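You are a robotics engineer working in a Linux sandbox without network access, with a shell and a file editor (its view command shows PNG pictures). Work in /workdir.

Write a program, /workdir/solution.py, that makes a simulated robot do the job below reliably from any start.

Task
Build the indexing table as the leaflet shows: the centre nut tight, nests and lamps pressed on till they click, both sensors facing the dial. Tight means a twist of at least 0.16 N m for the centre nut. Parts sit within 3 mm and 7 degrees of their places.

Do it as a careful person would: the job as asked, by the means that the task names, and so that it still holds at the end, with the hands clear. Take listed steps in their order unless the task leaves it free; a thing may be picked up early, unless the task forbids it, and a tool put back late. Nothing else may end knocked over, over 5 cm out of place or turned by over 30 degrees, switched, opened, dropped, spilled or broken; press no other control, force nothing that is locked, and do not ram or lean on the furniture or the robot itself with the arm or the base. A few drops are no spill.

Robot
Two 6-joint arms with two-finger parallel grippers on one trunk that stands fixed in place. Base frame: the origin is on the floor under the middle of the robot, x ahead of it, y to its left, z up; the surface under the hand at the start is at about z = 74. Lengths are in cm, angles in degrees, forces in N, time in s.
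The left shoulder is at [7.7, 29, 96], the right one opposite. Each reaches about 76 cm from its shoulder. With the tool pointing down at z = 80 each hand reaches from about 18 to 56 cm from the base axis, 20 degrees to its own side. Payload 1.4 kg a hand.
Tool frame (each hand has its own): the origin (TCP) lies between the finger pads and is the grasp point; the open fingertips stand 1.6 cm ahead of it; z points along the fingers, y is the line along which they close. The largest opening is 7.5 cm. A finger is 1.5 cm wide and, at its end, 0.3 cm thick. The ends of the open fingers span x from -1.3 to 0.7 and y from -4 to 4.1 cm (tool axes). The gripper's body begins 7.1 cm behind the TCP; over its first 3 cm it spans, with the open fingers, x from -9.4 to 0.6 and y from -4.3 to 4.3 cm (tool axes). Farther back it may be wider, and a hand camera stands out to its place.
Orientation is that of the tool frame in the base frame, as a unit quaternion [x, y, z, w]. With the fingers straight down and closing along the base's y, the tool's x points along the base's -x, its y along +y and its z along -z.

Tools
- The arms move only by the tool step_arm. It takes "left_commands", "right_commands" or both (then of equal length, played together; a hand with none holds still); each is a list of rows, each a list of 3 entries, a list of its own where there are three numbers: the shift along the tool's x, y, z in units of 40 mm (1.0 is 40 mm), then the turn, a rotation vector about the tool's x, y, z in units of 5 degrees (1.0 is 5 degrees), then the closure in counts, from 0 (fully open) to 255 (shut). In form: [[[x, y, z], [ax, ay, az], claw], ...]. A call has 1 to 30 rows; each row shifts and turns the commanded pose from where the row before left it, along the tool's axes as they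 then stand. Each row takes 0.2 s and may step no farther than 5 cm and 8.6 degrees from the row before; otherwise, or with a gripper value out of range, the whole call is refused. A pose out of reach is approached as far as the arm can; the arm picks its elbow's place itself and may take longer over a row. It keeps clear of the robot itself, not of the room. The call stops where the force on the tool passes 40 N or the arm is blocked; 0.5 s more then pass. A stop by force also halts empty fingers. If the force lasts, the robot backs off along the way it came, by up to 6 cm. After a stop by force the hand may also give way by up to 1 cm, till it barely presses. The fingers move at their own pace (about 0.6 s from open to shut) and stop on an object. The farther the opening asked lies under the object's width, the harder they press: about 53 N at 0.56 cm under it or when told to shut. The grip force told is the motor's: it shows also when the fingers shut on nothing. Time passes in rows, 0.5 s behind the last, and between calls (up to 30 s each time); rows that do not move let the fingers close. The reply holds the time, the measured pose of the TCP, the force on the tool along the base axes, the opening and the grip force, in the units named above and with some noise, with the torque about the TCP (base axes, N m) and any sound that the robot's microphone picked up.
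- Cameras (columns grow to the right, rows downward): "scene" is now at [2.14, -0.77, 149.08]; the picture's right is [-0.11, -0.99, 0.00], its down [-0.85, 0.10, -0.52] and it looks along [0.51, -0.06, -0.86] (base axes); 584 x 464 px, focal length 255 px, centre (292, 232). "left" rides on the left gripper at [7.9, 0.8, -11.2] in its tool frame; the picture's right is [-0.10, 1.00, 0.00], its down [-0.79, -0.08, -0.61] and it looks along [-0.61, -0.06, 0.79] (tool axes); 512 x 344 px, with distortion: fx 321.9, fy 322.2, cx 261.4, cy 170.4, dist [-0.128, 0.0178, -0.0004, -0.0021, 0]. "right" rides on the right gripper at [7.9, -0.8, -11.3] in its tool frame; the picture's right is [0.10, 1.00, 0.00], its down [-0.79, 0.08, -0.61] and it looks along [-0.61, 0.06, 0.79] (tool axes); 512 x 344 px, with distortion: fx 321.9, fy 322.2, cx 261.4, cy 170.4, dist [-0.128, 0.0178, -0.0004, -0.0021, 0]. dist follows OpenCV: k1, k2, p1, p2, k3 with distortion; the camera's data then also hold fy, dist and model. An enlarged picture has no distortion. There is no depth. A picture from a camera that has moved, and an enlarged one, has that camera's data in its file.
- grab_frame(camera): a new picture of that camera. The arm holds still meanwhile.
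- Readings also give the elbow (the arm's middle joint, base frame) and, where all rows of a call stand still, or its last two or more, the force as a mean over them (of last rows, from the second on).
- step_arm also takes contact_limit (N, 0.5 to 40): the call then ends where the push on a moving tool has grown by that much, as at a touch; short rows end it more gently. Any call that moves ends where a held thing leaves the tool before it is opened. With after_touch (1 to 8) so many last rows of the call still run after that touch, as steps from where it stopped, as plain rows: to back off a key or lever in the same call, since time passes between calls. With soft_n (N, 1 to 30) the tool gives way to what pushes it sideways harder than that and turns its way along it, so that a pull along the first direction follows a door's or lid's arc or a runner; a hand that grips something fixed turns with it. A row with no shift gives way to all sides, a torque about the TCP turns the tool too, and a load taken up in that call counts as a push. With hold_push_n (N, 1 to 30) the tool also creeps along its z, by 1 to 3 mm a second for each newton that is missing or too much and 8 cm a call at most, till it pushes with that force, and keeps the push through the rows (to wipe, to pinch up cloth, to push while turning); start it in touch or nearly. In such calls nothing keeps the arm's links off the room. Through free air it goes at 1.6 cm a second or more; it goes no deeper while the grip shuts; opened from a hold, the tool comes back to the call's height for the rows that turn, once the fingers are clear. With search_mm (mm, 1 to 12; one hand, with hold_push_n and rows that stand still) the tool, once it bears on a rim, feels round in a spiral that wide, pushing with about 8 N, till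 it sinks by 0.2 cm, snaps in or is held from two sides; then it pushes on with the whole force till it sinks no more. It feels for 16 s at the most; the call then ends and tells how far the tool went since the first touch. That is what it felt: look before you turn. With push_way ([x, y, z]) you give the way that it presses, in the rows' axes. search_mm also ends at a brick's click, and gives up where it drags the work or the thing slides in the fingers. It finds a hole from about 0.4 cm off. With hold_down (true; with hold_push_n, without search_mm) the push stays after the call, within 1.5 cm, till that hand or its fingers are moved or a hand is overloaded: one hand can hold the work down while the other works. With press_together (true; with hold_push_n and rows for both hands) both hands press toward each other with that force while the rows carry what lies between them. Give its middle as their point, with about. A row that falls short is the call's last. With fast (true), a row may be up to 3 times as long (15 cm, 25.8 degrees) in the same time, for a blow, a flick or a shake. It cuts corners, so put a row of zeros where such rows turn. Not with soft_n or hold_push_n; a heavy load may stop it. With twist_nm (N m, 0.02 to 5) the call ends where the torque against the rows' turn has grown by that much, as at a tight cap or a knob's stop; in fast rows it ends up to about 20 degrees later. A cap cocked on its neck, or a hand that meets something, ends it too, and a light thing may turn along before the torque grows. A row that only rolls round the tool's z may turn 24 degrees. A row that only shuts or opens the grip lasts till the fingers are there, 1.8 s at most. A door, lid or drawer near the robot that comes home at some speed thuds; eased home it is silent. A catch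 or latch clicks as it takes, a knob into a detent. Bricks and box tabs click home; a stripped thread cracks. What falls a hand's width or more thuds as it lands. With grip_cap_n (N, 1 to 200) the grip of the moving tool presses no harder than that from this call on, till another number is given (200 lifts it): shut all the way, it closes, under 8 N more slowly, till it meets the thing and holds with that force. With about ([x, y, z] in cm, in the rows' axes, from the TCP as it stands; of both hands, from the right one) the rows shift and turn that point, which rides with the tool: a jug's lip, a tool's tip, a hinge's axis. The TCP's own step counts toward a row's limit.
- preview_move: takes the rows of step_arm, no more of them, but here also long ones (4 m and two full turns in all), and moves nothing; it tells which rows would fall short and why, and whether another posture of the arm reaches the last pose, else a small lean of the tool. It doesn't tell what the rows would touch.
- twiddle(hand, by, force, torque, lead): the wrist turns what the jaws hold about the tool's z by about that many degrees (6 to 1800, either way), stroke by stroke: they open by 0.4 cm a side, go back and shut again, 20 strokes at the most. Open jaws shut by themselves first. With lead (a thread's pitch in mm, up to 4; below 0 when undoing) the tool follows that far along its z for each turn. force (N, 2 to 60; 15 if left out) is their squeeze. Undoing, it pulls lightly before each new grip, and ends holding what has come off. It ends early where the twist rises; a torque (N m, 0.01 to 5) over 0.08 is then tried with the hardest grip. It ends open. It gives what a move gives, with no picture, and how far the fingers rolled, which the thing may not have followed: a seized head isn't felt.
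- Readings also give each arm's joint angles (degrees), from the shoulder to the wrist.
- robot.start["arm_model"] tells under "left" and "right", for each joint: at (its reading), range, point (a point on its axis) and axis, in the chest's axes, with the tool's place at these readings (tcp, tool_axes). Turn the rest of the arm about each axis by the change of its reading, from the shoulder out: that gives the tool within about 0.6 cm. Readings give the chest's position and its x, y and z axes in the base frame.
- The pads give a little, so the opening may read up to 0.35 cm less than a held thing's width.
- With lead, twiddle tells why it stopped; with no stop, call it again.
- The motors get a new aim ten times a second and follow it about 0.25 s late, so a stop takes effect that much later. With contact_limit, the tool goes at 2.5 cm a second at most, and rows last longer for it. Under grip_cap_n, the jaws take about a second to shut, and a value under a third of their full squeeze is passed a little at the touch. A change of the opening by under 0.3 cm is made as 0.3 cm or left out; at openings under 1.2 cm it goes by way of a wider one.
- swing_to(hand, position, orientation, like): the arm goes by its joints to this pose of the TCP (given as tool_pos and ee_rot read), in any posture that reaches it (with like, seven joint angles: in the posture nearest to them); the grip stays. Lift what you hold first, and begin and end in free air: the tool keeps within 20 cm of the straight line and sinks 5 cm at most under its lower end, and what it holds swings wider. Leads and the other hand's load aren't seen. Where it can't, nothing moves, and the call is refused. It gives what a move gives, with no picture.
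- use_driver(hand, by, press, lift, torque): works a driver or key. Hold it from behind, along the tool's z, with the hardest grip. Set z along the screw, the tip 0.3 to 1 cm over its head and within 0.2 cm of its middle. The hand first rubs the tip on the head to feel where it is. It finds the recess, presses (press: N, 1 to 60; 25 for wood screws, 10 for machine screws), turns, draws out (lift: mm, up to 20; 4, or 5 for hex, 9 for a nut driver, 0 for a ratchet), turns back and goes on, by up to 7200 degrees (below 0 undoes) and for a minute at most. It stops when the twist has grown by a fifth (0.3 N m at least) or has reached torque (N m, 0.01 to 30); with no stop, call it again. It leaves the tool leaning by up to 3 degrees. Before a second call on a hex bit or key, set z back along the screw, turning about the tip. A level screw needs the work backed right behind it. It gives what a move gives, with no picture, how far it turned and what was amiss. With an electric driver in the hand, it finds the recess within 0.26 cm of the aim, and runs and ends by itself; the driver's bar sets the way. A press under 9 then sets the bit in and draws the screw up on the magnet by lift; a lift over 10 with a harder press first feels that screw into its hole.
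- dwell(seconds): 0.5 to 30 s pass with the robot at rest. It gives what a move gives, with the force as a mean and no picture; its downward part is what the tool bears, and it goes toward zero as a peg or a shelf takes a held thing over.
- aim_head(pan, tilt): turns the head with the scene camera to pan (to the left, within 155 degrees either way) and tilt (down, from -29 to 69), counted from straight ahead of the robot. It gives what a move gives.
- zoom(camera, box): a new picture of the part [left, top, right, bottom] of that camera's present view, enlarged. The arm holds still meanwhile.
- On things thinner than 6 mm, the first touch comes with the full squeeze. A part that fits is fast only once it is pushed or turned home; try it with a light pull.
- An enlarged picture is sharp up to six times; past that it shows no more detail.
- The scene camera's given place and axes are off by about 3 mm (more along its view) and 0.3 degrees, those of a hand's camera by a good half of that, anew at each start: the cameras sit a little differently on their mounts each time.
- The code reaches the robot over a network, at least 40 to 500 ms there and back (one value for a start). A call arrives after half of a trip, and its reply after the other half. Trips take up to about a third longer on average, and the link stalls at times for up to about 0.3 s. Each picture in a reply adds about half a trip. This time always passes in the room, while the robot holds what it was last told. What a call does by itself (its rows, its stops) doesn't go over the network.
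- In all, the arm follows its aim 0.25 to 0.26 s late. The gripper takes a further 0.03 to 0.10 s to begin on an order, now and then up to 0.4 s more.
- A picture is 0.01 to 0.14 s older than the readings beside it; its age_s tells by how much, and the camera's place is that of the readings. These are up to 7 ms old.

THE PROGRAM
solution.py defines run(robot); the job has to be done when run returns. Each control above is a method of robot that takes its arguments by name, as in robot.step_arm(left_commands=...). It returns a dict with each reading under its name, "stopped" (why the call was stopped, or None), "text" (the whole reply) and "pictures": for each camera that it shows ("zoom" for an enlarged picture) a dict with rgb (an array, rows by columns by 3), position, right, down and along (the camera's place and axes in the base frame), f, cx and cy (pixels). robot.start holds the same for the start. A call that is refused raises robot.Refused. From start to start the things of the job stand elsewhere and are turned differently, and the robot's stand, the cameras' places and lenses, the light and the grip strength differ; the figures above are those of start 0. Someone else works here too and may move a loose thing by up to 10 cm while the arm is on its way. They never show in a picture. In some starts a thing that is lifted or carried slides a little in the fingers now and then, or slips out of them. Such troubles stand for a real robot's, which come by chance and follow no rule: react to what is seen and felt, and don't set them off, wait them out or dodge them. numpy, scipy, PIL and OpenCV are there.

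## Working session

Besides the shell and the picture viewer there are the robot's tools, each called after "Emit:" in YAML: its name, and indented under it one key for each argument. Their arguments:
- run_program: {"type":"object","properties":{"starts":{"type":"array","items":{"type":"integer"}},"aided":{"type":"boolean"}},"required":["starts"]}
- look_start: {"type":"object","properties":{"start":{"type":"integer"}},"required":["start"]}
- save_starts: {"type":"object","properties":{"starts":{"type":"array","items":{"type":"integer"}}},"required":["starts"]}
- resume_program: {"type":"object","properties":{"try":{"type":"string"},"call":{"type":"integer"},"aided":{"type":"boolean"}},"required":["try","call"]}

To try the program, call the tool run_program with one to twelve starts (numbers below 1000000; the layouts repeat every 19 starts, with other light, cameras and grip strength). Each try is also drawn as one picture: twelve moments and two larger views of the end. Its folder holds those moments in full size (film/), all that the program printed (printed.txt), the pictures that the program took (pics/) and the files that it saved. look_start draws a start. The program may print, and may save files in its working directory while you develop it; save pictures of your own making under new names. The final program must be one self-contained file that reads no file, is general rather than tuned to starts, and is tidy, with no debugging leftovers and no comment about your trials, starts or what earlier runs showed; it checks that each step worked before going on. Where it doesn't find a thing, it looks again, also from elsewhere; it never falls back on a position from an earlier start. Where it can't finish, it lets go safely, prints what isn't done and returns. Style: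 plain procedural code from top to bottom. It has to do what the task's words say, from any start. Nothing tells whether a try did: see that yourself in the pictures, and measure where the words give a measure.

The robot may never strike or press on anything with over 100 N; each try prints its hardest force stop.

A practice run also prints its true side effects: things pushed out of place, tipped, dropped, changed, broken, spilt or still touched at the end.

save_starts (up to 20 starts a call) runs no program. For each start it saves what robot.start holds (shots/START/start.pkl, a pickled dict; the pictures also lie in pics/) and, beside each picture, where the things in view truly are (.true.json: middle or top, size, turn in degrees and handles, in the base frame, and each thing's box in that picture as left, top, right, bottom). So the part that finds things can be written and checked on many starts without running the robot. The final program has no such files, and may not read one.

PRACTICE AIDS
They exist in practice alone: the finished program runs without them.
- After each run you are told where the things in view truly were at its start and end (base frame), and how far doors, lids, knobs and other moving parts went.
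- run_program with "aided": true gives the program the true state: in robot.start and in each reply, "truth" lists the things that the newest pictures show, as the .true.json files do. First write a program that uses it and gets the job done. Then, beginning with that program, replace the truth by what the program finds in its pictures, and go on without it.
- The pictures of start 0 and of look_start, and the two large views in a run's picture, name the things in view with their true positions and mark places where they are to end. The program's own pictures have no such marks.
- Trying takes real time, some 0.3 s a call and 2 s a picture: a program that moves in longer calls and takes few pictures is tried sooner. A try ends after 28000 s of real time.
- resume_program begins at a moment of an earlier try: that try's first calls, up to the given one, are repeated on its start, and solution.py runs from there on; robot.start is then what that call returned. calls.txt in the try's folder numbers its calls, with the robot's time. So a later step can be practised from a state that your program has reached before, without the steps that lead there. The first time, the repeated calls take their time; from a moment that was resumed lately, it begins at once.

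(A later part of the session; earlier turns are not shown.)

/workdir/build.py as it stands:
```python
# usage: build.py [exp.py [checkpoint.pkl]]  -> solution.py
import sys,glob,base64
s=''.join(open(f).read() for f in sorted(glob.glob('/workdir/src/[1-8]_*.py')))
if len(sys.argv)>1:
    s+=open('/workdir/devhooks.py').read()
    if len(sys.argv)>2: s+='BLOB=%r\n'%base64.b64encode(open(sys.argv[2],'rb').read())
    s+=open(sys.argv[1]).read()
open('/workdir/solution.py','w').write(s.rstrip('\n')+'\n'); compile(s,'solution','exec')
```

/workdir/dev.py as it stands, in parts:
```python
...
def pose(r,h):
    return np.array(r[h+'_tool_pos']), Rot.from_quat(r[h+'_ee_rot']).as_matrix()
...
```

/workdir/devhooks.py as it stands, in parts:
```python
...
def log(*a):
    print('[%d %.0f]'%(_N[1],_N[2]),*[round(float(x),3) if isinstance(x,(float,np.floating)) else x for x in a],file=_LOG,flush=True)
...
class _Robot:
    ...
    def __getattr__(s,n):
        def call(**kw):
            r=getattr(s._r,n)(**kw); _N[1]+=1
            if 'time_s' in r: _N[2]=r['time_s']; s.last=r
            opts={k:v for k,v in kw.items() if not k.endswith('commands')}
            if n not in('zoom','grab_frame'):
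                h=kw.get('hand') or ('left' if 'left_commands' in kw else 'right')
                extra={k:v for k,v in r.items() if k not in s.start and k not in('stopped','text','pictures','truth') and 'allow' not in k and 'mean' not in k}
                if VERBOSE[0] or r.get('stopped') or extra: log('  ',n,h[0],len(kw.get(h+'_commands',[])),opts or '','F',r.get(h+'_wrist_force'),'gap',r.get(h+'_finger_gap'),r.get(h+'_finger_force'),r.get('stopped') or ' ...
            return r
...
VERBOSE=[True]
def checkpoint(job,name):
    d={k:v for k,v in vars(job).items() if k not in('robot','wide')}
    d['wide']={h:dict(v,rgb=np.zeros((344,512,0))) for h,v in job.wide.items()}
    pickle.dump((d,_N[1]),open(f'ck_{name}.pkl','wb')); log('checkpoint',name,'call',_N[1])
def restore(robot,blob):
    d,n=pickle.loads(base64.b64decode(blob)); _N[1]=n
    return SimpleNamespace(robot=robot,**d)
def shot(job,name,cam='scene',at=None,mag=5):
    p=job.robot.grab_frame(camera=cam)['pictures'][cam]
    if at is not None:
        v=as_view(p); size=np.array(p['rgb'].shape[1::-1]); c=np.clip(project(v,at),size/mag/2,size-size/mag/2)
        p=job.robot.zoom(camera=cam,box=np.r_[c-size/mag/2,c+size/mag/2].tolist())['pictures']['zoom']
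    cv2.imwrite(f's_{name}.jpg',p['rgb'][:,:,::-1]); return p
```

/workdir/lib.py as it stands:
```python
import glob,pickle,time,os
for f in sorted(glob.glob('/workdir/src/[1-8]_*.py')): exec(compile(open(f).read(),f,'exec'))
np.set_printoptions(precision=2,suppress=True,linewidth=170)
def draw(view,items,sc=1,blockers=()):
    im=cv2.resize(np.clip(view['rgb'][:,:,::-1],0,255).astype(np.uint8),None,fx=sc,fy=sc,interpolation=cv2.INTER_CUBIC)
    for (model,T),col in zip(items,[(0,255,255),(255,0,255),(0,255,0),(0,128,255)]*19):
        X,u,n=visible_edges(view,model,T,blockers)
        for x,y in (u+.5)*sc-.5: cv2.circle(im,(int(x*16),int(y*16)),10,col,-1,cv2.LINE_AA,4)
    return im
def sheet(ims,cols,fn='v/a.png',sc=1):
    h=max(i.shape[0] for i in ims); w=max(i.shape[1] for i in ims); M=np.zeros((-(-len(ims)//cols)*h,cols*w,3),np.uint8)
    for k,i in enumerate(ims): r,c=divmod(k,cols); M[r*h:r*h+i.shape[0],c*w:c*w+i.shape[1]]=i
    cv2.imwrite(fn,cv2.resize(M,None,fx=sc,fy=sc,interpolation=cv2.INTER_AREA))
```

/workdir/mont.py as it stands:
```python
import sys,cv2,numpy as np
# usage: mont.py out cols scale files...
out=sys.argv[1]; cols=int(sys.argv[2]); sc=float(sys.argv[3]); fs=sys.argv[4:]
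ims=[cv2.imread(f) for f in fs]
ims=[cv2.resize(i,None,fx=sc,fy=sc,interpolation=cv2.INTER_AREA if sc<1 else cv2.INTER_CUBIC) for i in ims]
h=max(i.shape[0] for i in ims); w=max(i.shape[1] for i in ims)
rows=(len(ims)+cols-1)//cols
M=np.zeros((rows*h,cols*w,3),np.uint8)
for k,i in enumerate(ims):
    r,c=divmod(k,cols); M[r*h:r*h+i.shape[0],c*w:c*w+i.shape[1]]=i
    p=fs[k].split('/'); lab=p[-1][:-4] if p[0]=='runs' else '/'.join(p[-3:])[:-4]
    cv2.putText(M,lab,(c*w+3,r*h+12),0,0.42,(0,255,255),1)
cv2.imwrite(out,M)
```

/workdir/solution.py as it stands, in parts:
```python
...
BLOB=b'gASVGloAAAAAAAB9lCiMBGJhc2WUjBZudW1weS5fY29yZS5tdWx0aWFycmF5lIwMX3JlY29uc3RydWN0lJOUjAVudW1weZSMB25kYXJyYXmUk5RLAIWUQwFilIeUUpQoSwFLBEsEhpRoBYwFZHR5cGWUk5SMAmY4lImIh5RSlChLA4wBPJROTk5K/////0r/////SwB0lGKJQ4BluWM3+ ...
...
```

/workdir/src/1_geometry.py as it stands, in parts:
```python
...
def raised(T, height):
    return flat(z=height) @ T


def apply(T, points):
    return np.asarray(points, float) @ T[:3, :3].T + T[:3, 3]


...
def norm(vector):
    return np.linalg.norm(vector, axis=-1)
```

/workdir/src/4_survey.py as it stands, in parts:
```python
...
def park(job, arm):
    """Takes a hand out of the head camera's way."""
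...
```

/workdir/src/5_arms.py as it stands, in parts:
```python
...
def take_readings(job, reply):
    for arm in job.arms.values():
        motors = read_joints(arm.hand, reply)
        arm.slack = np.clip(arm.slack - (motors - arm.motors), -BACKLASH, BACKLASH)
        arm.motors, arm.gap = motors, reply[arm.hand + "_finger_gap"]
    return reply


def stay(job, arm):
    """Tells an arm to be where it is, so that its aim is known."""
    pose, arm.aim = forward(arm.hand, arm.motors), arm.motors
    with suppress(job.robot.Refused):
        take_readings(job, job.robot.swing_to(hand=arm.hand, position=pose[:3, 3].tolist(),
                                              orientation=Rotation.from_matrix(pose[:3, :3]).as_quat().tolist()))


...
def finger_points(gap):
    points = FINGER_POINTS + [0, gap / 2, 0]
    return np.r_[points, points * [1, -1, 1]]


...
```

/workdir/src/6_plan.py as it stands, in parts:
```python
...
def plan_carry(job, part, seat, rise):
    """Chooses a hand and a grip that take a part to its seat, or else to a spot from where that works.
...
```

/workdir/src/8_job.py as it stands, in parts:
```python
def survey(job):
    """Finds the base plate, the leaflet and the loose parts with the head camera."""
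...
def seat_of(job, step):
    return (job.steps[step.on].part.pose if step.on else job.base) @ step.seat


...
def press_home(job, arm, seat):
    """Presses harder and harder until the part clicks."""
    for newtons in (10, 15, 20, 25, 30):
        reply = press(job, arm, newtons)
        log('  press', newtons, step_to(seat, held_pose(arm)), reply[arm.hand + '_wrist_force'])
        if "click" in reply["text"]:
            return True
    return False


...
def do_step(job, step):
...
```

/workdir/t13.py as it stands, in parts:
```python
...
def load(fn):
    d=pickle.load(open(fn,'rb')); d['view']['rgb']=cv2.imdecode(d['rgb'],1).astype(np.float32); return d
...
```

Emit:
resume_program:
  try: "019_start0"
  call: 276

```text
start 0: the program ran to its end; ended at 678 s after 51 calls; force stops 0; side effects: none; picture: runs/020_start0/film.png
truly, at the start (base frame, cm): short bush middle [31.6, -18.4, 74.6], turned 41.0 degrees; tall bush middle [51.5, 18.7, 74.9], turned -76.0 degrees; drive crank middle [32.2, -30.2, 75.4], turned 146.0 degrees; star wheel middle [39.4, 37.1, 75.8], turned 179.0 degrees; dial plate middle [69.6, 38.9, 75.1], turned -157.0 degrees; red workpiece middle [48.1, -42.7, 75.2], turned -153.0 degrees; yellow workpiece middle [30.9, -9.7, 75.2], turned 45.0 degrees; green workpiece middle [34.9, -50.9, 75.2], turned 61.0 degrees; blue workpiece middle [67.4, -32.7, 75.2], turned -131.0 degrees; sensor post middle [37.6, 27.2, 77.6], turned 137.0 degrees; light sensor middle [48.7, 39.6, 75.4], turned -104.0 degrees; sensor post middle [61.8, 13.7, 77.6], turned -41.0 degrees; light sensor middle [31.7, 38.9, 75.4], turned 109.0 degrees; centre nut middle [31.3, 3.8, 74.8], turned 169.0 degrees; dial nest middle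 [45.3, -32.2, 74.9], turned 119.0 degrees; dial nest middle [45.7, -21.7, 74.9], turned 49.0 degrees
truly, at the end (base frame, cm): drive crank middle [46.0, -6.0, 79.2], turned -90.0 degrees; dial plate middle [46.0, 2.0, 82.1], turned 178.0 degrees; red workpiece middle [48.1, -42.7, 75.2], turned -153.0 degrees; yellow workpiece middle [30.9, -9.7, 75.2], turned 45.0 degrees; green workpiece middle [34.9, -50.9, 75.2], turned 61.0 degrees; blue workpiece middle [67.4, -32.7, 75.2], turned -131.0 degrees; sensor post middle [37.6, 27.2, 77.6], turned 137.0 degrees; sensor post middle [63.6, 7.8, 75.4], turned 63.0 degrees; centre nut middle [46.0, 2.0, 84.1], turned 159.0 degrees; dial nest middle [45.3, -32.2, 74.9], turned 119.0 degrees; dial nest middle [45.7, -21.7, 74.9], turned 49.0 degrees; dial nest middle [65.6, 4.1, 74.9], turned -37.0 degrees; dial nest middle [55.7, -33.6, 74.9], turned -116.0 degrees; green signal lamp middle [62.8, -19.7, 76.0], turned 141.0 degrees; red signal lamp middle [65.3, -43.0, 75.9], turned 18.0 degrees; indexing table leaflet middle [83.2, -3.2, 87.3], turned -84.0 degrees
```

```bash
cd /workdir && grep -v "   fit" runs/020_start0/log.txt | cut -c1-240
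```

```text
[280 612] nut [-0.1  -0.02  0.02]
[282 615] 0 yaw 0.011 lag [ 0.1  -0.01 -0.02  0.02  0.1  -0.  ] tq [-0.21, 0.0, -0.17] F [-0.6, 2.1, 0.4] 53.2 ['left_mean force: [0.1, 2.4, 0.92]', 'right_mean force: [-0.06, 0.2, 0.13]']
[283 617] -1 yaw -0.06 lag [ 0.17 -0.37  0.64 -0.71  0.41  0.89] tq [-0.4, -0.09, -0.02] F [-2.2, 4.4, -0.1] 53.3 ['left_mean force: [-2.38, 4.35, 0.07]', 'right_mean force: [-0.01, -0.02, 0.24]']
[284 618] -2 yaw -0.178 lag [ 0.16 -0.51  0.88 -1.04  0.52  1.81] tq [-0.33, -0.12, 0.05] F [0.2, 2.9, 0.1] 53.2 ['left_mean force: [0.12, 1.99, 0.23]', 'right_mean force: [0.12, -0.09, 0.23]']
[285 620] -3 yaw -0.437 lag [ 0.21 -0.39  0.67 -0.94  0.77  2.56] tq [-0.08, 0.05, 0.22] F [2.0, -0.8, 2.0] 53.5 ['left_mean force: [2.12, -0.38, 2.13]', 'right_mean force: [0.15, -0.3, 0.41]']
[286 621] -4 yaw -0.914 lag [ 0.23 -0.49  0.88 -1.2   0.89  3.11] tq [-0.12, 0.03, 0.27] F [1.7, -0.7, 2.0] 53.5 ['left_mean force: [2.25, -0.83, 2.43]', 'right_mean force: [-0.08, -0.11, 0.15]']
[287 622] -5 yaw -1.702 lag [ 0.27 -0.5   0.88 -1.2   1.04  3.32] tq [-0.18, 0.0, 0.28] F [2.1, -0.8, 1.9] 52.8 ['left_mean force: [2.32, -1.04, 2.58]', 'right_mean force: [0.14, 0.38, 0.05]']
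[288 624] -6 yaw -2.565 lag [ 0.29 -0.54  0.93 -1.24  1.13  3.47] tq [-0.27, 0.02, 0.31] F [1.1, 0.9, 1.8] 53.2 ['left_mean force: [1.04, 0.38, 2.07]', 'right_mean force: [0.14, 0.26, 0.29]']
[289 625] -7 yaw -3.64 lag [ 0.29 -0.45  0.76 -1.06  1.18  3.4 ] tq [-0.36, -0.07, 0.35] F [1.1, 0.1, 1.8] 53.0 ['left_mean force: [1.83, -0.45, 2.08]', 'right_mean force: [-0.05, -0.1, 0.19]']
[290 626] -8 yaw -4.463 lag [ 0.3  -0.49  0.85 -1.11  1.21  3.61] tq [-0.54, -0.15, 0.29] F [1.3, 0.4, 1.5] 52.7 ['left_mean force: [0.78, 0.54, 1.76]', 'right_mean force: [0.05, -0.13, -0.1]']
[291 628] -9 yaw -5.737 lag [ 0.33 -0.33  0.51 -0.71  1.32  3.31] tq [-0.31, -0.06, 0.32] F [1.4, 0.6, 3.1] 52.9 ['left_mean force: [2.28, -0.58, 2.13]', 'right_mean force: [0.03, -0.17, 0.08]']
[292 629] -10 yaw -6.534 lag [ 0.3  -0.47  0.78 -0.97  1.29  3.56] tq [-0.47, -0.19, 0.31] F [0.5, 1.2, 0.6] 52.5 ['left_mean force: [0.14, 1.56, 0.9]', 'right_mean force: [-0.08, 0.26, -0.14]']
[293 631] -11 yaw -7.327 lag [ 0.33 -0.39  0.58 -0.79  1.45  3.77] tq [-0.56, -0.13, 0.27] F [0.8, 1.1, 1.6] 53.1 ['left_mean force: [1.44, 0.63, 2.55]', 'right_mean force: [0.07, 0.08, 0.03]']
[294 632] -12 yaw -8.828 lag [ 0.3  -0.21  0.31 -0.45  1.32  3.3 ] tq [-0.3, -0.08, 0.34] F [1.9, 0.5, 1.7] 53.6 ['left_mean force: [1.69, -0.07, 2.17]', 'right_mean force: [0.06, -0.23, 0.18]']
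[295 634] -13 yaw -9.687 lag [ 0.27 -0.35  0.56 -0.69  1.25  3.5 ] tq [-0.47, -0.2, 0.33] F [0.3, 1.7, 1.0] 53.1 ['left_mean force: [0.06, 1.27, 0.7]', 'right_mean force: [-0.06, -0.35, 0.18]']
[296 635] -14 yaw -10.478 lag [ 0.31 -0.3   0.48 -0.62  1.42  3.7 ] tq [-0.57, -0.08, 0.32] F [2.2, 2.0, 2.6] 53.6 ['left_mean force: [1.81, 0.75, 2.11]', 'right_mean force: [-0.2, -0.01, 0.12]']
[297 636] -15 yaw -11.743 lag [ 0.24 -0.42  0.72 -0.8   1.18  3.46] tq [-0.46, -0.22, 0.35] F [0.1, 0.8, 0.2] 52.6 ['left_mean force: [0.23, 1.26, 1.43]', 'right_mean force: [-0.13, -0.14, -0.2]']
[298 638] -16 yaw -12.535 lag [ 0.26 -0.4   0.69 -0.8   1.32  3.66] tq [-0.64, -0.16, 0.28] F [0.3, 2.7, 0.7] 53.1 ['left_mean force: [0.22, 1.73, 1.39]', 'right_mean force: [-0.06, -0.13, -0.23]']
[299 639] -17 yaw -13.562 lag [ 0.24 -0.32  0.49 -0.58  1.24  3.62] tq [-0.52, -0.17, 0.36] F [1.8, 0.8, 2.4] 53.2 ['left_mean force: [1.57, 0.83, 2.12]', 'right_mean force: [0.2, -0.14, -0.16]']
[300 641] -18 yaw -14.084 lag [ 0.27 -0.43  0.7  -0.79  1.44  4.09] tq [-0.48, -0.19, 0.45] F [0.6, 1.6, 1.9] 53.1 ['left_mean force: [0.73, 0.92, 1.67]', 'right_mean force: [-0.14, -0.07, 0.04]']
[301 642] -19 yaw -14.897 lag [ 0.27 -0.31  0.46 -0.54  1.48  4.28] tq [-0.17, 0.02, 0.53] F [2.2, 0.0, 1.7] 52.7 ['left_mean force: [1.63, -0.49, 2.05]', 'right_mean force: [0.2, -0.18, -0.09]']
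[302 643] -20 yaw -15.46 lag [ 0.31 -0.42  0.65 -0.73  1.74  4.69] tq [-0.27, 0.02, 0.53] F [1.3, -0.8, 1.6] 52.9 ['left_mean force: [0.98, -0.3, 1.69]', 'right_mean force: [0.13, -0.25, -0.2]']
[303 645] -21 yaw -16.168 lag [ 0.33 -0.51  0.84 -0.89  1.85  5.  ] tq [-0.33, -0.06, 0.61] F [1.1, 1.2, 2.2] 52.4 ['left_mean force: [1.27, -0.38, 2.52]', 'right_mean force: [0.1, -0.19, 0.25]']
[304 646] -22 yaw -16.805 lag [ 0.3  -0.46  0.72 -0.78  1.9   5.33] tq [-0.24, 0.01, 0.65] F [1.3, -0.6, 1.4] 52.7 ['left_mean force: [1.88, -0.86, 2.57]', 'right_mean force: [-0.02, 0.0, 0.13]']
[305 648] -23 yaw -17.352 lag [ 0.32 -0.56  0.92 -1.    2.    5.8 ] tq [-0.34, -0.1, 0.73] F [0.2, 0.6, 1.8] 52.7 ['left_mean force: [0.55, 0.71, 0.68]', 'right_mean force: [-0.04, -0.12, 0.23]']
[306 649] -24 yaw -18.049 lag [ 0.36 -0.42  0.66 -0.76  2.18  6.1 ] tq [-0.27, -0.07, 0.82] F [-0.3, 1.2, 1.8] 53.5 ['left_mean force: [-0.14, 0.59, 1.71]', 'right_mean force: [0.0, 0.08, 0.37]']
[307 650] -25 yaw -19.005 lag [ 0.32 -0.51  0.81 -0.82  2.14  6.11] tq [-0.15, -0.17, 0.87] F [-0.3, -1.1, 0.5] 52.4 ['left_mean force: [0.46, -0.19, 1.06]', 'right_mean force: [-0.01, -0.4, -0.24]']
[308 652] -26 yaw -19.528 lag [ 0.38 -0.61  0.99 -1.01  2.37  6.58] tq [-0.16, -0.2, 0.91] F [-1.2, 0.8, 0.2] 53.0 ['left_mean force: [-0.27, 0.61, 0.71]', 'right_mean force: [-0.28, -0.02, 0.03]']
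[309 653] -27 yaw -20.501 lag [ 0.39 -0.73  1.2  -1.09  2.47  6.6 ] tq [-0.22, -0.16, 0.86] F [-0.3, -0.4, 1.2] 53.4 ['left_mean force: [0.41, 0.79, 0.53]', 'right_mean force: [0.11, 0.02, 0.02]']
[310 655] -28 yaw -21.48 lag [ 0.31 -0.5   0.75 -0.59  2.29  6.59] tq [-0.16, -0.06, 0.89] F [1.1, -1.6, 1.6] 53.2 ['left_mean force: [0.96, -0.33, 1.68]', 'right_mean force: [-0.05, -0.08, 0.15]']
[311 656] -29 yaw -22.281 lag [ 0.3  -0.58  0.9  -0.68  2.32  6.78] tq [-0.23, -0.11, 0.91] F [0.7, 0.1, 1.2] 53.1 ['left_mean force: [1.31, -0.62, 1.21]', 'right_mean force: [0.2, 0.09, -0.38]']
[312 658] -30 yaw -23.359 lag [ 0.31 -0.63  0.98 -0.77  2.33  6.69] tq [-0.19, -0.15, 0.89] F [0.8, -0.9, 1.0] 52.8 ['left_mean force: [1.12, -0.21, 1.78]', 'right_mean force: [-0.11, -0.39, 0.22]']
[313 659] -33 yaw -27.184 lag [ 0.25 -0.75  1.24 -0.84  2.03  5.83] tq [-0.28, -0.1, 0.79] F [1.3, -0.3, 2.6] 53.0 ['left_mean force: [1.31, -0.13, 2.45]', 'right_mean force: [0.22, -0.28, 0.42]']
[314 660] -36 yaw -31.389 lag [ 0.26 -0.43  0.58  0.11  1.79  4.64] tq [-0.25, 0.05, 0.54] F [1.5, 0.5, 1.6] 53.5 ['left_mean force: [2.01, 0.02, 1.07]', 'right_mean force: [0.08, -0.08, -0.11]']
[315 662] -39 yaw -34.528 lag [ 0.28 -0.54  0.8   0.11  1.89  4.47] tq [-0.32, 0.07, 0.55] F [2.2, -0.2, 0.5] 53.1 ['left_mean force: [1.95, 0.17, 1.28]', 'right_mean force: [-0.03, -0.36, 0.14]']
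[316 663] -42 yaw -38.013 lag [ 0.25 -0.48  0.61  0.53  1.64  4.  ] tq [-0.2, 0.05, 0.47] F [2.9, 0.0, 0.9] 52.8 ['left_mean force: [3.43, -1.22, 1.87]', 'right_mean force: [-0.1, -0.11, 0.34]']
[317 665] -45 yaw -41.44 lag [ 0.19 -0.4   0.47  0.93  1.39  3.57] tq [-0.17, 0.04, 0.41] F [1.6, -0.4, 0.8] 53.2 ['left_mean force: [1.72, -0.55, 0.72]', 'right_mean force: [-0.06, 0.19, 0.04]']
[318 666] -48 yaw -43.371 lag [ 0.29 -0.48  0.59  0.91  1.85  4.65] tq [-0.24, 0.03, 0.56] F [1.4, 0.7, -0.3] 53.0 ['left_mean force: [0.94, 0.6, -0.2]', 'right_mean force: [0.01, -0.02, 0.17]']
[319 668] -51 yaw -45.824 lag [ 0.35 -0.5   0.58  1.11  2.07  5.21] tq [-0.14, -0.06, 0.68] F [-0.2, -0.7, -0.5] 53.0 ['left_mean force: [0.97, -0.34, 0.28]', 'right_mean force: [-0.19, -0.22, 0.01]']
[320 669] -54 yaw -48.009 lag [ 0.41 -0.47  0.54  1.18  2.32  6.05] tq [-0.15, -0.11, 0.81] F [0.7, 0.3, -0.3] 52.3 ['left_mean force: [0.69, -0.46, 0.89]', 'right_mean force: [-0.1, -0.19, -0.15]']
[321 670] -57 yaw -50.805 lag [ 0.4  -0.47  0.56  1.11  2.29  6.27] tq [-0.24, -0.07, 0.82] F [1.0, -0.6, 0.5] 53.1 ['left_mean force: [0.2, 0.0, 0.61]', 'right_mean force: [-0.14, 0.08, 0.02]']
[322 672] -60 yaw -54.136 lag [ 0.33 -0.42  0.47  1.25  1.89  6.  ] tq [-0.29, 0.08, 0.81] F [2.2, -0.2, 0.4] 53.2 ['left_mean force: [1.27, -0.41, 0.41]', 'right_mean force: [0.0, 0.21, -0.32]']
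[323 673] -63 yaw -57.885 lag [ 0.29 -0.35  0.31  1.36  1.49  5.3 ] tq [-0.27, 0.07, 0.7] F [1.1, -0.6, -0.4] 53.0 ['left_mean force: [0.18, 0.81, 0.93]', 'right_mean force: [0.1, 0.12, -0.03]']
[324 674] -66 yaw -61.452 lag [ 0.28 -0.24  0.14  1.43  1.29  4.77] tq [-0.22, -0.03, 0.64] F [0.3, 0.5, -0.3] 53.4 ['left_mean force: [-0.91, 0.83, 0.16]', 'right_mean force: [0.09, -0.07, 0.1]']
[325 676] -69 yaw -64.858 lag [ 0.31 -0.11 -0.09  1.64  1.19  4.41] tq [-0.3, 0.11, 0.51] F [-0.9, 1.4, -0.1] 53.3 ['left_mean force: [-0.75, 1.64, 0.09]', 'right_mean force: [0.07, -0.04, 0.07]']
[325 676] time_s: 675.9
left_tool_pos: [45.84, 1.91, 85.12]
left_ee_rot: [0.461, 0.87, -0.064, 0.164]
left_wrist_force: [-0.9, 1.4, -0.1]
left_mean force: [-0.75, 1.64, 0.09]
left_torque: [-0.3, 0.11, 0.51]
left_finger_gap: 2.88
left_finger_force: 53.3
left_joint angles: [35.3, 43.0, 0.0, 74.7, 42.5, 85.2, -19.8]
left_elbow: [22.3, 18.41, 115.31]
right_tool_pos: [14.5, -57.77, 101.59]
right_ee_rot: [0.513, 0.858, -0.004, 0.004]
right_wrist_force: [0.2, 0.4, 0.0]
right_mean force: [0.07, -0.04, 0.07]
right_torque: [-0.01, 0.0, 0.0]
right_finger_gap: 4.12
right_finger_force: 0.1
right_joint angles: [-71.5, 13.6, 0.0, 81.0, 84.7, 90.1, -9.6]
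right_elbow: [8.59, -37.79, 121.7]
left joints allow a turn about the tool's z of: [90.0, -140.0]
chest position: [-0.0, -0.01, 96.0]
chest axes: [[1.0, 0.0, -0.0001], [0.0, 1.0, 0.0], [0.0001, 0.0, 1.0]]
head pan, tilt: [0.0, 57.9]
```

```bash
cd /workdir
tail -3 runs/020_start0/calls.txt | cut -c1-200; cat > x9.py <<'EOF'

def run(robot):
    robot=_Robot(robot); job=restore(robot,BLOB); VERBOSE[0]=False; KEEP[0]=True; _N[1]=327
    arm=job.arms['left']; st=job.steps['centre nut']; st.part=arm.load; st.part.pose=raised(seat_of(job,st),0.1); arm.load=None
    take_readings(job,robot.start); arm.asked_gap=4.6; arm.droop=np.zeros(6); stay(job,arm)
    survey(job)
    for st in list(job.steps.values())[6:]:
        if st.name in('far post','far sensor'): continue
        checkpoint(job,st.name.replace(' ','_'))
        try:
            if not do_step(job,st): log('FAILED',st.name); break
        except Exception: log(traceback.format_exc()); break
    for arm in job.arms.values(): park(job,arm)
    shot(job,'end',at=job.base[:3,3],mag=4)
    checkpoint(job,'end')
EOF
python3 build.py x9.py runs/019_start0/ck_nutdown.pkl
```

```text
325 675.9 s step_arm
326 676.9 s step_arm
327 678.4 s step_arm
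```

Emit:
resume_program:
  try: "020_start0"
  call: 327

```text
start 0: the program ran to its end; ended at 806 s after 70 calls; force stops 0; side effects: index nest is still touched; picture: runs/021_start0/film.png
truly, at the start (base frame, cm): short bush middle [31.6, -18.4, 74.6], turned 41.0 degrees; tall bush middle [51.5, 18.7, 74.9], turned -76.0 degrees; drive crank middle [32.2, -30.2, 75.4], turned 146.0 degrees; star wheel middle [39.4, 37.1, 75.8], turned 179.0 degrees; dial plate middle [69.6, 38.9, 75.1], turned -157.0 degrees; red workpiece middle [48.1, -42.7, 75.2], turned -153.0 degrees; yellow workpiece middle [30.9, -9.7, 75.2], turned 45.0 degrees; green workpiece middle [34.9, -50.9, 75.2], turned 61.0 degrees; blue workpiece middle [67.4, -32.7, 75.2], turned -131.0 degrees; sensor post middle [37.6, 27.2, 77.6], turned 137.0 degrees; light sensor middle [48.7, 39.6, 75.4], turned -104.0 degrees; sensor post middle [61.8, 13.7, 77.6], turned -41.0 degrees; light sensor middle [31.7, 38.9, 75.4], turned 109.0 degrees; centre nut middle [31.3, 3.8, 74.8], turned 169.0 degrees; dial nest middle [45.3, -32.2, 74.9], turned 119.0 degrees; dial nest middle [45.7, -21.7, 74.9], turned 49.0 degrees
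truly, at the end (base frame, cm): drive crank middle [46.0, -6.0, 79.2], turned -90.0 degrees; dial plate middle [46.0, 2.0, 82.1], turned 177.0 degrees; red workpiece middle [48.1, -42.7, 75.2], turned -153.0 degrees; yellow workpiece middle [30.9, -9.7, 75.2], turned 45.0 degrees; green workpiece middle [34.9, -50.9, 75.2], turned 61.0 degrees; blue workpiece middle [67.4, -32.7, 75.2], turned -131.0 degrees; sensor post middle [37.6, 27.2, 77.6], turned 137.0 degrees; light sensor middle [48.7, 39.6, 75.4], turned -104.0 degrees; sensor post middle [63.6, 7.8, 75.4], turned 63.0 degrees; light sensor middle [31.7, 38.9, 75.4], turned 109.0 degrees; centre nut middle [46.0, 2.0, 84.1], turned 159.0 degrees; dial nest middle [45.3, -32.2, 74.9], turned 119.0 degrees; dial nest middle [13.3, -56.8, 99.4], turned -11.0 degrees; dial nest middle [65.6, 4.1, 74.9], turned -37.0 degrees; dial nest middle [55.7, -33.6, 74.9], turned -116.0 degrees; green signal lamp middle [62.8, -19.7, 76.0], turned 141.0 degrees
```

```bash
cd /workdir; grep -v "   fit\|loose step\|hold step\|  look" runs/021_start0/log.txt | cut -c1-200
```

```text
[338 684] checkpoint nest_for_blue call 338
[338 684] STEP nest for blue right tilt 25.0 cost 0.617 
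[344 700]   grip miss [ 0.14 -0.09  0.12] droop [-0.08  0.13 -0.44  0.36  0.06 -0.01]
[350 712]   hover [ 0.08  0.13  1.48  0.18 -0.18  0.2 ]
[351 716]   slide [-0.07 -0.07  0.66 -0.17 -0.18 -0.28]
[352 719]   slide [ 0.16 -0.02  0.08 -0.02 -0.29 -0.09]
[353 722]   press 10 [ 0.04 -0.03 -0.29 -0.04 -0.01 -0.14] [-0.4, 0.0, 8.1]
[354 724]   press 15 [-0.12 -0.01 -0.52  0.02  0.48 -0.14] [-1.8, -0.8, 12.5]
[355 726]    step_arm r 6  F [-2.4, -0.8, 18.1] gap 3.64 52.8  {'heard': 'snap'}
[355 726]   press 20 [-0.23 -0.15 -0.73 -0.41  0.87 -0.25] [-2.4, -0.8, 18.1]
[356 727]   press 25 [-0.47 -0.11 -1.04 -0.6   1.46 -0.26] [0.0, 1.2, 24.0]
[357 730]    step_arm r 6  F [-1.3, -1.3, 5.3] gap 3.64 53.1 stopped in row 6 (right hand): the arm was blocked; the commanded pose is now the measured one {'stops so far': 1, 'stopped in row 6 (right
[358 730]    swing_to r 0 {'hand': 'right', 'position': [45.87193524438036, 7.380239536189791, 84.06304854323685], 'orientation': [-0.40588211214380193, 0.8867439256956764, 0.09255142713208371, 0.2009
[358 730]   press 30 [ 0.23 -0.14 -0.23 -0.63 -0.33 -0.22] [-1.3, -1.3, 5.3]
[359 732]    step_arm r 3  F [3.2, 2.5, -8.0] gap 3.64 52.9  {'stops so far': 1}
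[360 735]    step_arm r 13  F [4.0, 3.4, -4.0] gap 3.64 53.2  {'stops so far': 1}
[363 738]    step_arm r 13  F [-2.0, -1.8, -7.6] gap 3.66 52.7  {'stops so far': 1}
[363 738]   hover [-0.09  0.23  0.18  0.49  0.32 -0.02]
[364 742]    step_arm r 13  F [2.2, 3.1, -2.2] gap 3.66 53.1  {'stops so far': 1}
[364 742]   slide [-0.09  0.01  0.08 -0.23  0.31 -0.22]
[365 744]    step_arm r 10  F [-1.0, -0.8, 3.3] gap 3.64 53.1  {'stops so far': 1}
[365 744]   press 10 [-0.25 -0.   -0.29 -0.37  0.8  -0.21] [-1.0, -0.8, 3.3]
[366 746]    step_arm r 6  F [2.8, 3.1, 9.6] gap 3.64 52.6  {'stops so far': 1}
[366 746]   press 15 [-0.29 -0.01 -0.53 -1.11  1.23 -0.14] [2.8, 3.1, 9.6]
[367 748]    step_arm r 6  F [1.2, 1.4, 13.0] gap 3.64 52.8  {'stops so far': 1}
[367 748]   press 20 [-0.43  0.01 -0.74 -1.47  1.78 -0.14] [1.2, 1.4, 13.0]
[368 750]    step_arm r 6  F [0.0, -0.9, 19.5] gap 3.64 53.2  {'stops so far': 1}
[368 750]   press 25 [-0.48  0.02 -0.9  -1.51  2.47 -0.12] [0.0, -0.9, 19.5]
[369 751]    step_arm r 5  F [-1.2, -0.6, 24.6] gap 3.64 52.6  {'stops so far': 1}
[369 751]   press 30 [-0.65  0.05 -1.22 -1.53  3.19 -0.31] [-1.2, -0.6, 24.6]
[370 754]    step_arm r 10  F [-0.2, -1.8, -8.5] gap 3.66 53.2  {'stops so far': 1}
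[371 757]    step_arm r 13  F [0.5, 0.5, -5.9] gap 3.66 52.9  {'stops so far': 1}
[374 761]    step_arm r 13  F [5.9, 5.0, -3.8] gap 3.64 52.9  {'stops so far': 1}
[374 761]   hover [-0.1   0.21  0.21  0.43  0.6   0.36]
[375 764]    step_arm r 13  F [0.2, 0.2, -1.2] gap 3.64 53.0  {'stops so far': 1}
[375 764]   slide [-0.04  0.14  0.06 -0.05  0.19 -0.27]
[376 767]    step_arm r 9  F [-1.8, -0.4, 3.9] gap 3.64 53.1  {'stops so far': 1}
[376 767]   press 10 [-0.12  0.11 -0.34 -0.54  0.87 -0.25] [-1.8, -0.4, 3.9]
[377 768]    step_arm r 6  F [1.2, 2.1, 11.1] gap 3.64 53.6  {'stops so far': 1}
[377 768]   press 15 [-0.17  0.14 -0.52 -1.3   1.33 -0.18] [1.2, 2.1, 11.1]
[378 770]    step_arm r 6  F [-2.3, -1.2, 15.1] gap 3.66 53.3  {'stops so far': 1}
[378 770]   press 20 [-0.29  0.15 -0.73 -1.59  2.   -0.15] [-2.3, -1.2, 15.1]
[379 772]    step_arm r 6  F [-1.8, -0.6, 19.4] gap 3.66 53.0  {'stops so far': 1}
[379 772]   press 25 [-0.33  0.16 -0.89 -1.79  2.42 -0.25] [-1.8, -0.6, 19.4]
[380 774]    step_arm r 5  F [-2.0, -1.8, 24.5] gap 3.66 52.7  {'stops so far': 1}
[380 774]   press 30 [-0.5   0.19 -1.16 -1.86  3.24 -0.36] [-2.0, -1.8, 24.5]
[381 776]    step_arm r 10  F [-1.0, -1.3, -10.0] gap 3.66 52.8  {'stops so far': 1}
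[382 780]    step_arm r 13  F [-0.2, 0.6, -8.8] gap 3.64 53.1  {'stops so far': 1}
[385 783]    step_arm r 13  F [-2.0, -0.9, -6.5] gap 3.64 52.9  {'stops so far': 1}
[385 783]   hover [-0.26  0.22  0.07  0.42 -0.97  0.37]
[386 786]    step_arm r 13  F [-1.3, 0.2, -2.8] gap 3.66 52.4  {'stops so far': 1}
[386 786]   slide [-0.17  0.18  0.02  0.07 -1.05  0.11]
[387 789]    step_arm r 8  F [-1.9, 0.1, 6.4] gap 3.64 52.8  {'stops so far': 1}
[387 789]   press 10 [-0.28  0.16 -0.43 -0.41 -0.55  0.12] [-1.9, 0.1, 6.4]
[388 791]    step_arm r 6  F [0.8, 2.0, 12.9] gap 3.64 52.5  {'stops so far': 1}
[388 791]   press 15 [-0.24  0.18 -0.58 -1.   -0.45  0.2 ] [0.8, 2.0, 12.9]
[389 792]    step_arm r 5  F [-0.8, 2.6, 16.9] gap 3.66 52.7  {'stops so far': 1}
[389 792]   press 20 [-0.29  0.18 -0.8  -1.29 -0.13  0.24] [-0.8, 2.6, 16.9]
[390 794]    step_arm r 5  F [-0.9, 1.1, 21.6] gap 3.66 53.2  {'stops so far': 1}
[390 794]   press 25 [-0.45  0.23 -1.1  -1.26  0.24  0.32] [-0.9, 1.1, 21.6]
[391 796]    step_arm r 6  F [-0.4, 0.0, 26.2] gap 3.64 53.4  {'stops so far': 1}
[391 796]   press 30 [-0.53  0.26 -1.36 -1.42  0.42  0.35] [-0.4, 0.0, 26.2]
[392 796]    step_arm r 9  F [1.2, 0.5, 5.2] gap 3.64 52.8 stopped in row 1 (right hand): the arm was blocked; the commanded pose is now the measured one {'stops so far': 2, 'stopped in row 1 (right h
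[393 797]    swing_to r 0 {'hand': 'right', 'position': [45.71986821671001, 7.505897437136909, 84.16327652930565], 'orientation': [-0.4153492057967149, 0.8981793767255217, 0.05041351162745025, 0.13497
[393 797] FAILED nest for blue
[394 804]    step_arm r 30  F [2.1, -1.9, 0.9] gap 3.64 52.8  {'heard': 'pop', 'stops so far': 2}
[395 805]    step_arm r 4  F [0.3, 0.5, -0.6] gap 3.64 53.1  {'stops so far': 2}
[397 805] checkpoint end call 397
```

```bash
cd /workdir && sed -i 's/if "click" in reply\["text"\]:/if reply.get("heard"):/' src/8_job.py && sed -i "s/if k not in s.start and k not in('stopped','text','pictures','truth')/if k not in s.start and k not in('stopped','text','pictures','truth','stops so far') and not k.startswith('stopped')/" devhooks.py && cat > x9.py <<'EOF'

def run(robot):
    robot=_Robot(robot); job=restore(robot,BLOB); VERBOSE[0]=False; KEEP[0]=True
    for st in job.steps.values():
        if st.name in('far post','far sensor') or st.part is not None: continue
        checkpoint(job,st.name.replace(' ','_'))
        try:
            if not do_step(job,st): log('FAILED',st.name); break
        except Exception: log(traceback.format_exc()); break
    for arm in job.arms.values(): park(job,arm)
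    shot(job,'end',at=job.base[:3,3],mag=4)
    checkpoint(job,'end')
EOF
python3 build.py x9.py runs/021_start0/ck_nest_for_blue.pkl
```

```text
(no output)
```

Emit:
resume_program:
  try: "021_start0"
  call: 338

```text
start 0: the program ran to its end; ended at 958 s after 159 calls; force stops 0; side effects: none; picture: runs/022_start0/film.png
truly, at the start (base frame, cm): short bush middle [31.6, -18.4, 74.6], turned 41.0 degrees; tall bush middle [51.5, 18.7, 74.9], turned -76.0 degrees; drive crank middle [32.2, -30.2, 75.4], turned 146.0 degrees; star wheel middle [39.4, 37.1, 75.8], turned 179.0 degrees; dial plate middle [69.6, 38.9, 75.1], turned -157.0 degrees; red workpiece middle [48.1, -42.7, 75.2], turned -153.0 degrees; yellow workpiece middle [30.9, -9.7, 75.2], turned 45.0 degrees; green workpiece middle [34.9, -50.9, 75.2], turned 61.0 degrees; blue workpiece middle [67.4, -32.7, 75.2], turned -131.0 degrees; sensor post middle [37.6, 27.2, 77.6], turned 137.0 degrees; light sensor middle [48.7, 39.6, 75.4], turned -104.0 degrees; sensor post middle [61.8, 13.7, 77.6], turned -41.0 degrees; light sensor middle [31.7, 38.9, 75.4], turned 109.0 degrees; centre nut middle [31.3, 3.8, 74.8], turned 169.0 degrees; dial nest middle [45.3, -32.2, 74.9], turned 119.0 degrees; dial nest middle [45.7, -21.7, 74.9], turned 49.0 degrees
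truly, at the end (base frame, cm): drive crank middle [46.0, -6.0, 79.2], turned -90.0 degrees; dial plate middle [46.0, 2.0, 82.1], turned -179.0 degrees; red workpiece middle [48.1, -42.7, 75.2], turned -153.0 degrees; yellow workpiece middle [30.9, -9.7, 75.2], turned 45.0 degrees; green workpiece middle [34.9, -50.9, 75.2], turned 61.0 degrees; blue workpiece middle [67.4, -32.7, 75.2], turned -131.0 degrees; sensor post middle [37.6, 27.2, 77.6], turned 137.0 degrees; light sensor middle [48.7, 39.6, 75.4], turned -104.0 degrees; sensor post middle [63.6, 7.8, 75.4], turned 63.0 degrees; light sensor middle [31.7, 38.9, 75.4], turned 109.0 degrees; centre nut middle [46.0, 2.0, 84.1], turned 159.0 degrees; dial nest middle [46.1, -3.4, 82.6], turned -170.0 degrees; dial nest middle [45.9, 7.4, 82.6], turned 102.0 degrees; dial nest middle [65.6, 4.1, 74.9], turned -37.0 degrees; dial nest middle [51.4, 2.1, 82.6], turned -84.0 degrees; green signal lamp middle [62.8, -19.7, 76.0], turned 141.0 degrees
```

```bash
cd /workdir; grep -v "   fit\|loose step\|hold step\|  look\|checkpoint" runs/022_start0/log.txt | cut -c1-160
```

```text
[338 0] STEP nest for blue right tilt 25.0 cost 0.617 
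[344 698]   grip miss [-0.05 -0.13  0.03] droop [ 0.01  0.06 -0.32  0.53  0.11  0.03]
[350 711]   hover [ 0.05  0.03  1.12  0.11  0.07 -0.11]
[351 714]   slide [ 0.13  0.01  1.05 -0.04 -0.85 -0.19]
[352 718]   slide [ 0.19 -0.09  0.86 -0.11 -0.7  -0.22]
[353 720]   press 10 [-0.31 -0.02  0.26  0.07  0.48 -0.22] [0.1, 0.4, 7.3]
[354 722]   press 15 [-0.45 -0.05  0.14 -0.05  0.65 -0.28] [1.5, 0.5, 11.7]
[355 724]   press 20 [-0.64 -0.02 -0.04 -0.01  0.97 -0.29] [-0.6, -1.3, 16.1]
[356 726]   press 25 [-0.88 -0.04 -0.35 -0.06  1.5  -0.34] [-1.7, -0.8, 21.4]
[357 728]   press 30 [-1.07 -0.05 -0.9  -0.12  2.   -0.38] [-0.2, 0.5, 25.9]
[362 737]   hover [ 0.07 -0.01  1.51  0.05 -0.26 -0.14]
[363 740]   slide [ 0.1  -0.04  0.58  0.04 -0.26  0.19]
[364 744]   slide [ 0.21 -0.09  0.12 -0.1  -0.66  0.09]
[365 746]   press 10 [ 0.04 -0.08 -0.3  -0.07 -0.08  0.15] [1.1, 0.8, 8.3]
[366 748]   press 15 [-0.05 -0.07 -0.5  -0.08  0.22  0.26] [0.8, 1.5, 15.4]
[367 750]    step_arm r 6  F [-0.4, 0.5, 19.6] gap 3.66 53.0  {'heard': 'snap'}
[367 750]   press 20 [-0.22 -0.18 -0.74 -0.6   0.87  0.27] [-0.4, 0.5, 19.6]
[367 750]   HOME nest for blue 1 [-0.22 -0.18 -0.74 -0.6   0.87  0.27]
[372 756]   SEATED nest for blue [ 0.06 -0.08  0.02 -0.04 -0.06 -0.  ] 0.723
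[372 756] STEP nest for green right tilt 25.0 cost 0.685 
[378 768]   grip miss [-0.28  0.15 -0.46] droop [0.03 0.17 0.11 0.07 0.18 0.14]
[381 775]   grip miss [ 0.28 -0.1   0.48] droop [-0.02 -0.67  0.    0.35 -0.02  0.3 ]
[384 782]   grip miss [-0.17  0.02  0.06] droop [-0.04 -0.37  0.48  0.09  0.08  0.24]
[390 795]   hover [-0.04  0.01  1.19  0.15  0.1  -0.05]
[391 798]   slide [ 0.09 -0.06  0.35 -0.2  -0.24 -0.14]
[392 801]   slide [ 0.48 -0.11  0.39 -0.03 -1.09 -0.08]
[393 804]   slide [ 0.12 -0.11 -0.03  0.   -0.46 -0.15]
[394 807]   press 10 [-0.06 -0.14 -0.42 -0.1   0.24 -0.17] [-2.2, -0.1, 7.4]
[395 809]    step_arm r 7  F [2.6, 0.8, 12.9] gap 3.67 52.9  {'heard': 'snap'}
[395 809]   press 15 [-0.15 -0.08 -0.64  0.05  0.62 -0.09] [2.6, 0.8, 12.9]
[395 809]   HOME nest for green 0 [-0.15 -0.08 -0.64  0.05  0.62 -0.09]
[400 815]   SEATED nest for green [ 0.04 -0.05 -0.11  0.23 -0.11  0.  ] 1.0
[400 815] STEP nest for yellow right tilt 10.0 cost 0.1 
[406 827]   grip miss [-0.08  0.07  0.09] droop [-0.07 -0.04 -0.06  0.29  0.08 -0.09]
[412 840]   hover [-0.11  0.08  1.16  0.14  0.36 -0.02]
[413 843]   slide [ 0.38 -0.22  0.52 -0.66 -1.09  0.04]
[414 846]   slide [ 0.28 -0.19  0.59 -0.42 -0.77  0.02]
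[415 849]   slide [ 0.14 -0.07  0.04 -0.15 -0.4   0.04]
[416 851]   press 10 [ 0.09 -0.01 -0.25  0.14 -0.11  0.05] [0.3, -1.0, 7.8]
[417 853]    step_arm r 5  F [2.7, 0.2, 14.9] gap 3.7 53.0  {'heard': 'snap'}
[417 853]   press 15 [ 0.07  0.1  -0.47  0.59  0.16  0.03] [2.7, 0.2, 14.9]
[417 853]   HOME nest for yellow 0 [ 0.07  0.1  -0.47  0.59  0.16  0.03]
[422 857]   SEATED nest for yellow [ 0.08 -0.01 -0.06  0.06  0.1   0.  ] 1.0
[422 857] STEP nest for red left tilt 45.0 cost 2.6 
[435 875] STEP nest for red left tilt 45.0 cost 2.6 
[447 891] STEP nest for red left tilt 45.0 cost 2.6 
[459 906] STEP nest for red left tilt 45.0 cost 2.6 
[471 922] STEP nest for red left tilt 45.0 cost 2.6 
[483 938] STEP nest for red left tilt 45.0 cost 2.6 
[495 954] FAILED nest for red
```

```bash
cd /workdir && cat > t15.py <<'EOF'
from lib import *
d,n=pickle.load(open('runs/021_start0/ck_nest_for_blue.pkl','rb')); job=SimpleNamespace(**d)
st=job.steps['nest for blue']; seat=seat_of(job,st); print(seat[:3,3],job.arms['right'].errors)
for p in job.parts: print(p.kind,p.pose[:3,3])
pl=min((plan_carry(job,p,seat,st.rise) or SimpleNamespace(cost=99) for p in job.parts if p.kind=='nest'),key=lambda p:p.cost)
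T=seat@pl.turn@pl.grip; print(pl.cost,pl.hand,T, np.degrees(np.arctan2(-T[0,1],T[1,1])))
P=apply(T,finger_points(3.8)); nut=job.steps['centre nut'].part.pose[:3,3]
m=P[:,2]<nut[2]+1.7; print((norm(P[m,:2]-nut[:2])-1.5).min())
EOF
python3 t15.py; grep -n "fit" runs/022_start0/log.txt | head -24 | cut -c1-120; sed -n '/STEP nest for red/,$p' runs/022_start0/log.txt | head -12 | cut -c1-150
```

```text
[45.59  7.31 81.6 ] [-0.24  0.25 -0.27 -0.1  -0.05 -1.67 -0.52  0.08 -0.14  0.13  0.3   0.1   0.12  0.04 -0.14  0.33  0.01 -0.05]
tall bush [45.65  1.96 76.6 ]
short bush [45.67 -5.04 76.6 ]
crank [45.67 -5.04 77.8 ]
star wheel [45.65  1.96 78.4 ]
dial [45.65  1.96 81.  ]
nut [45.65  1.96 83.3 ]
post [37.2  27.13 74.  ]
sensor [30.83 38.73 74.  ]
sensor [48.72 39.46 74.  ]
green lamp [ 62.41 -19.66  74.  ]
red lamp [ 65.05 -42.91  74.  ]
nest [ 45.4  -21.72  74.  ]
nest [ 55.41 -33.55  74.  ]
nest [ 45.04 -32.21  74.  ]
nest [65.19  4.15 74.  ]
blue workpiece [ 67.12 -32.66  74.  ]
green workpiece [ 34.67 -50.93  74.  ]
yellow workpiece [30.58 -9.75 74.  ]
red workpiece [ 47.87 -42.68  74.  ]
0.617283950617284 right [[-0.57 -0.77  0.27 45.34]
 [-0.7   0.63  0.33  7.  ]
 [-0.42  0.   -0.91 83.89]
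 [ 0.    0.    0.    1.  ]] 50.67095312571155
1.216081859864849
3:[340 690]    fit 1 nest share 0.94 n 70 [ 0.26  0.05 -0.2  -0.02 -0.03 -0.  ]
4:[340 690]    fit 2 nest share 0.93 n 70 [ 0.01  0.   -0.01 -0.02 -0.03 -0.  ]
6:[344 698]    fit 3 nest share 0.96 n 70 [ 0.06  0.05  0.08 -0.02 -0.05 -0.  ]
7:[344 698]    fit 4 nest share 0.97 n 70 [ 0.   -0.   -0.   -0.02 -0.04 -0.  ]
10:[348 707]    fit 5 nest share 1.00 n 45 [ 0.    0.05  0.    0.01  0.03 -0.  ]
12:[348 707]    fit 6 nest share 1.00 n 45 [ 0.    0.05  0.    0.01  0.08 -0.  ]
14:[349 707]    fit 7 model share 0.75 n 344 [-0.03  0.04 -0.01  0.12 -0.11 -0.03]
23:[360 734]    fit 8 nest share 1.00 n 44 [ 0.    0.    0.01  0.01 -0.05 -0.  ]
25:[360 734]    fit 9 nest share 1.00 n 44 [ 0.    0.    0.01  0.01 -0.12  0.  ]
27:[361 734]    fit 10 model share 0.76 n 361 [-0.   -0.03 -0.04 -0.04  0.   -0.1 ]
36:[371 756]    fit 11 model share 0.73 n 385 [ 0.08 -0.09  0.09  0.08 -0.09 -0.28]
37:[372 756]    fit 12 nest share 0.72 n 47 [ 0.06 -0.08  0.02 -0.04 -0.06 -0.  ]
41:[374 760]    fit 13 nest share 1.00 n 70 [ 0.32  0.04 -0.35 -0.03 -0.02  0.  ]
42:[374 760]    fit 14 nest share 1.00 n 70 [ 0.01  0.   -0.01 -0.03 -0.03 -0.  ]
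44:[378 768]    fit 15 nest share 0.99 n 70 [ 0.02  0.03  0.09 -0.05 -0.01 -0.  ]
45:[378 768]    fit 16 nest share 0.99 n 70 [-0.   -0.    0.   -0.04 -0.   -0.  ]
48:[381 775]    fit 17 nest share 0.97 n 70 [-0.01  0.05  0.   -0.03 -0.04 -0.  ]
49:[381 775]    fit 18 nest share 0.97 n 70 [ 0.   -0.   -0.   -0.03 -0.03 -0.  ]
52:[384 782]    fit 19 nest share 0.99 n 70 [ 0.01 -0.    0.01 -0.02 -0.01 -0.  ]
53:[384 782]    fit 20 nest share 0.99 n 70 [ 0.   -0.   -0.   -0.02 -0.01 -0.  ]
56:[388 791]    fit 21 nest share 1.00 n 43 [-0.    0.05  0.01  0.01  0.03 -0.  ]
58:[388 791]    fit 22 nest share 1.00 n 43 [-0.02  0.05  0.02  0.01  0.29 -0.  ]
60:[389 791]    fit 23 model share 0.79 n 359 [-0.09 -0.06 -0.    0.21  0.07 -0.06]
69:[399 815]    fit 24 model share 0.77 n 384 [-0.14 -0.    0.01 -0.07  0.11 -0.34]
[422 857] STEP nest for red left tilt 45.0 cost 2.6 
[425 869]    fit 35 nest share 0.39 n 70 [-0.28  0.27  0.02 -0.04 -0.01 -0.  ]
[425 869]    fit 36 nest share 0.40 n 70 [-0.05  0.07  0.04 -0.03  0.01  0.  ]
[425 869]   look nest 0.459 0.4 [64.18  5.16 74.06]
[435 875] STEP nest for red left tilt 45.0 cost 2.6 
[437 885]    fit 37 nest share 0.39 n 70 [-0.25  0.22 -0.03 -0.03 -0.02  0.  ]
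[437 885]    fit 38 nest share 0.40 n 70 [-0.06  0.1   0.06 -0.03  0.01  0.  ]
[437 885]   look nest 0.468 0.4 [64.2   5.16 74.02]
[447 891] STEP nest for red left tilt 45.0 cost 2.6 
[449 900]    fit 39 nest share 0.39 n 70 [-0.19  0.25 -0.01 -0.03 -0.   -0.  ]
[449 900]    fit 40 nest share 0.44 n 70 [-0.05  0.12  0.06 -0.02  0.02 -0.  ]
[449 900]   look nest 0.465 0.443 [64.15  5.08 74.05]
```

```bash
cd /workdir && python3 mont.py v/a.png 3 1 runs/022_start0/f/{004,006,007,012,035,036}.jpg && ls runs/022_start0/film
```

```text
00_677s.png
01_714s.png
02_753s.png
03_795s.png
04_840s.png
05_875s.png
06_907s.png
07_922s.png
08_938s.png
09_954s.png
10_958s.png
11_958s.png
```

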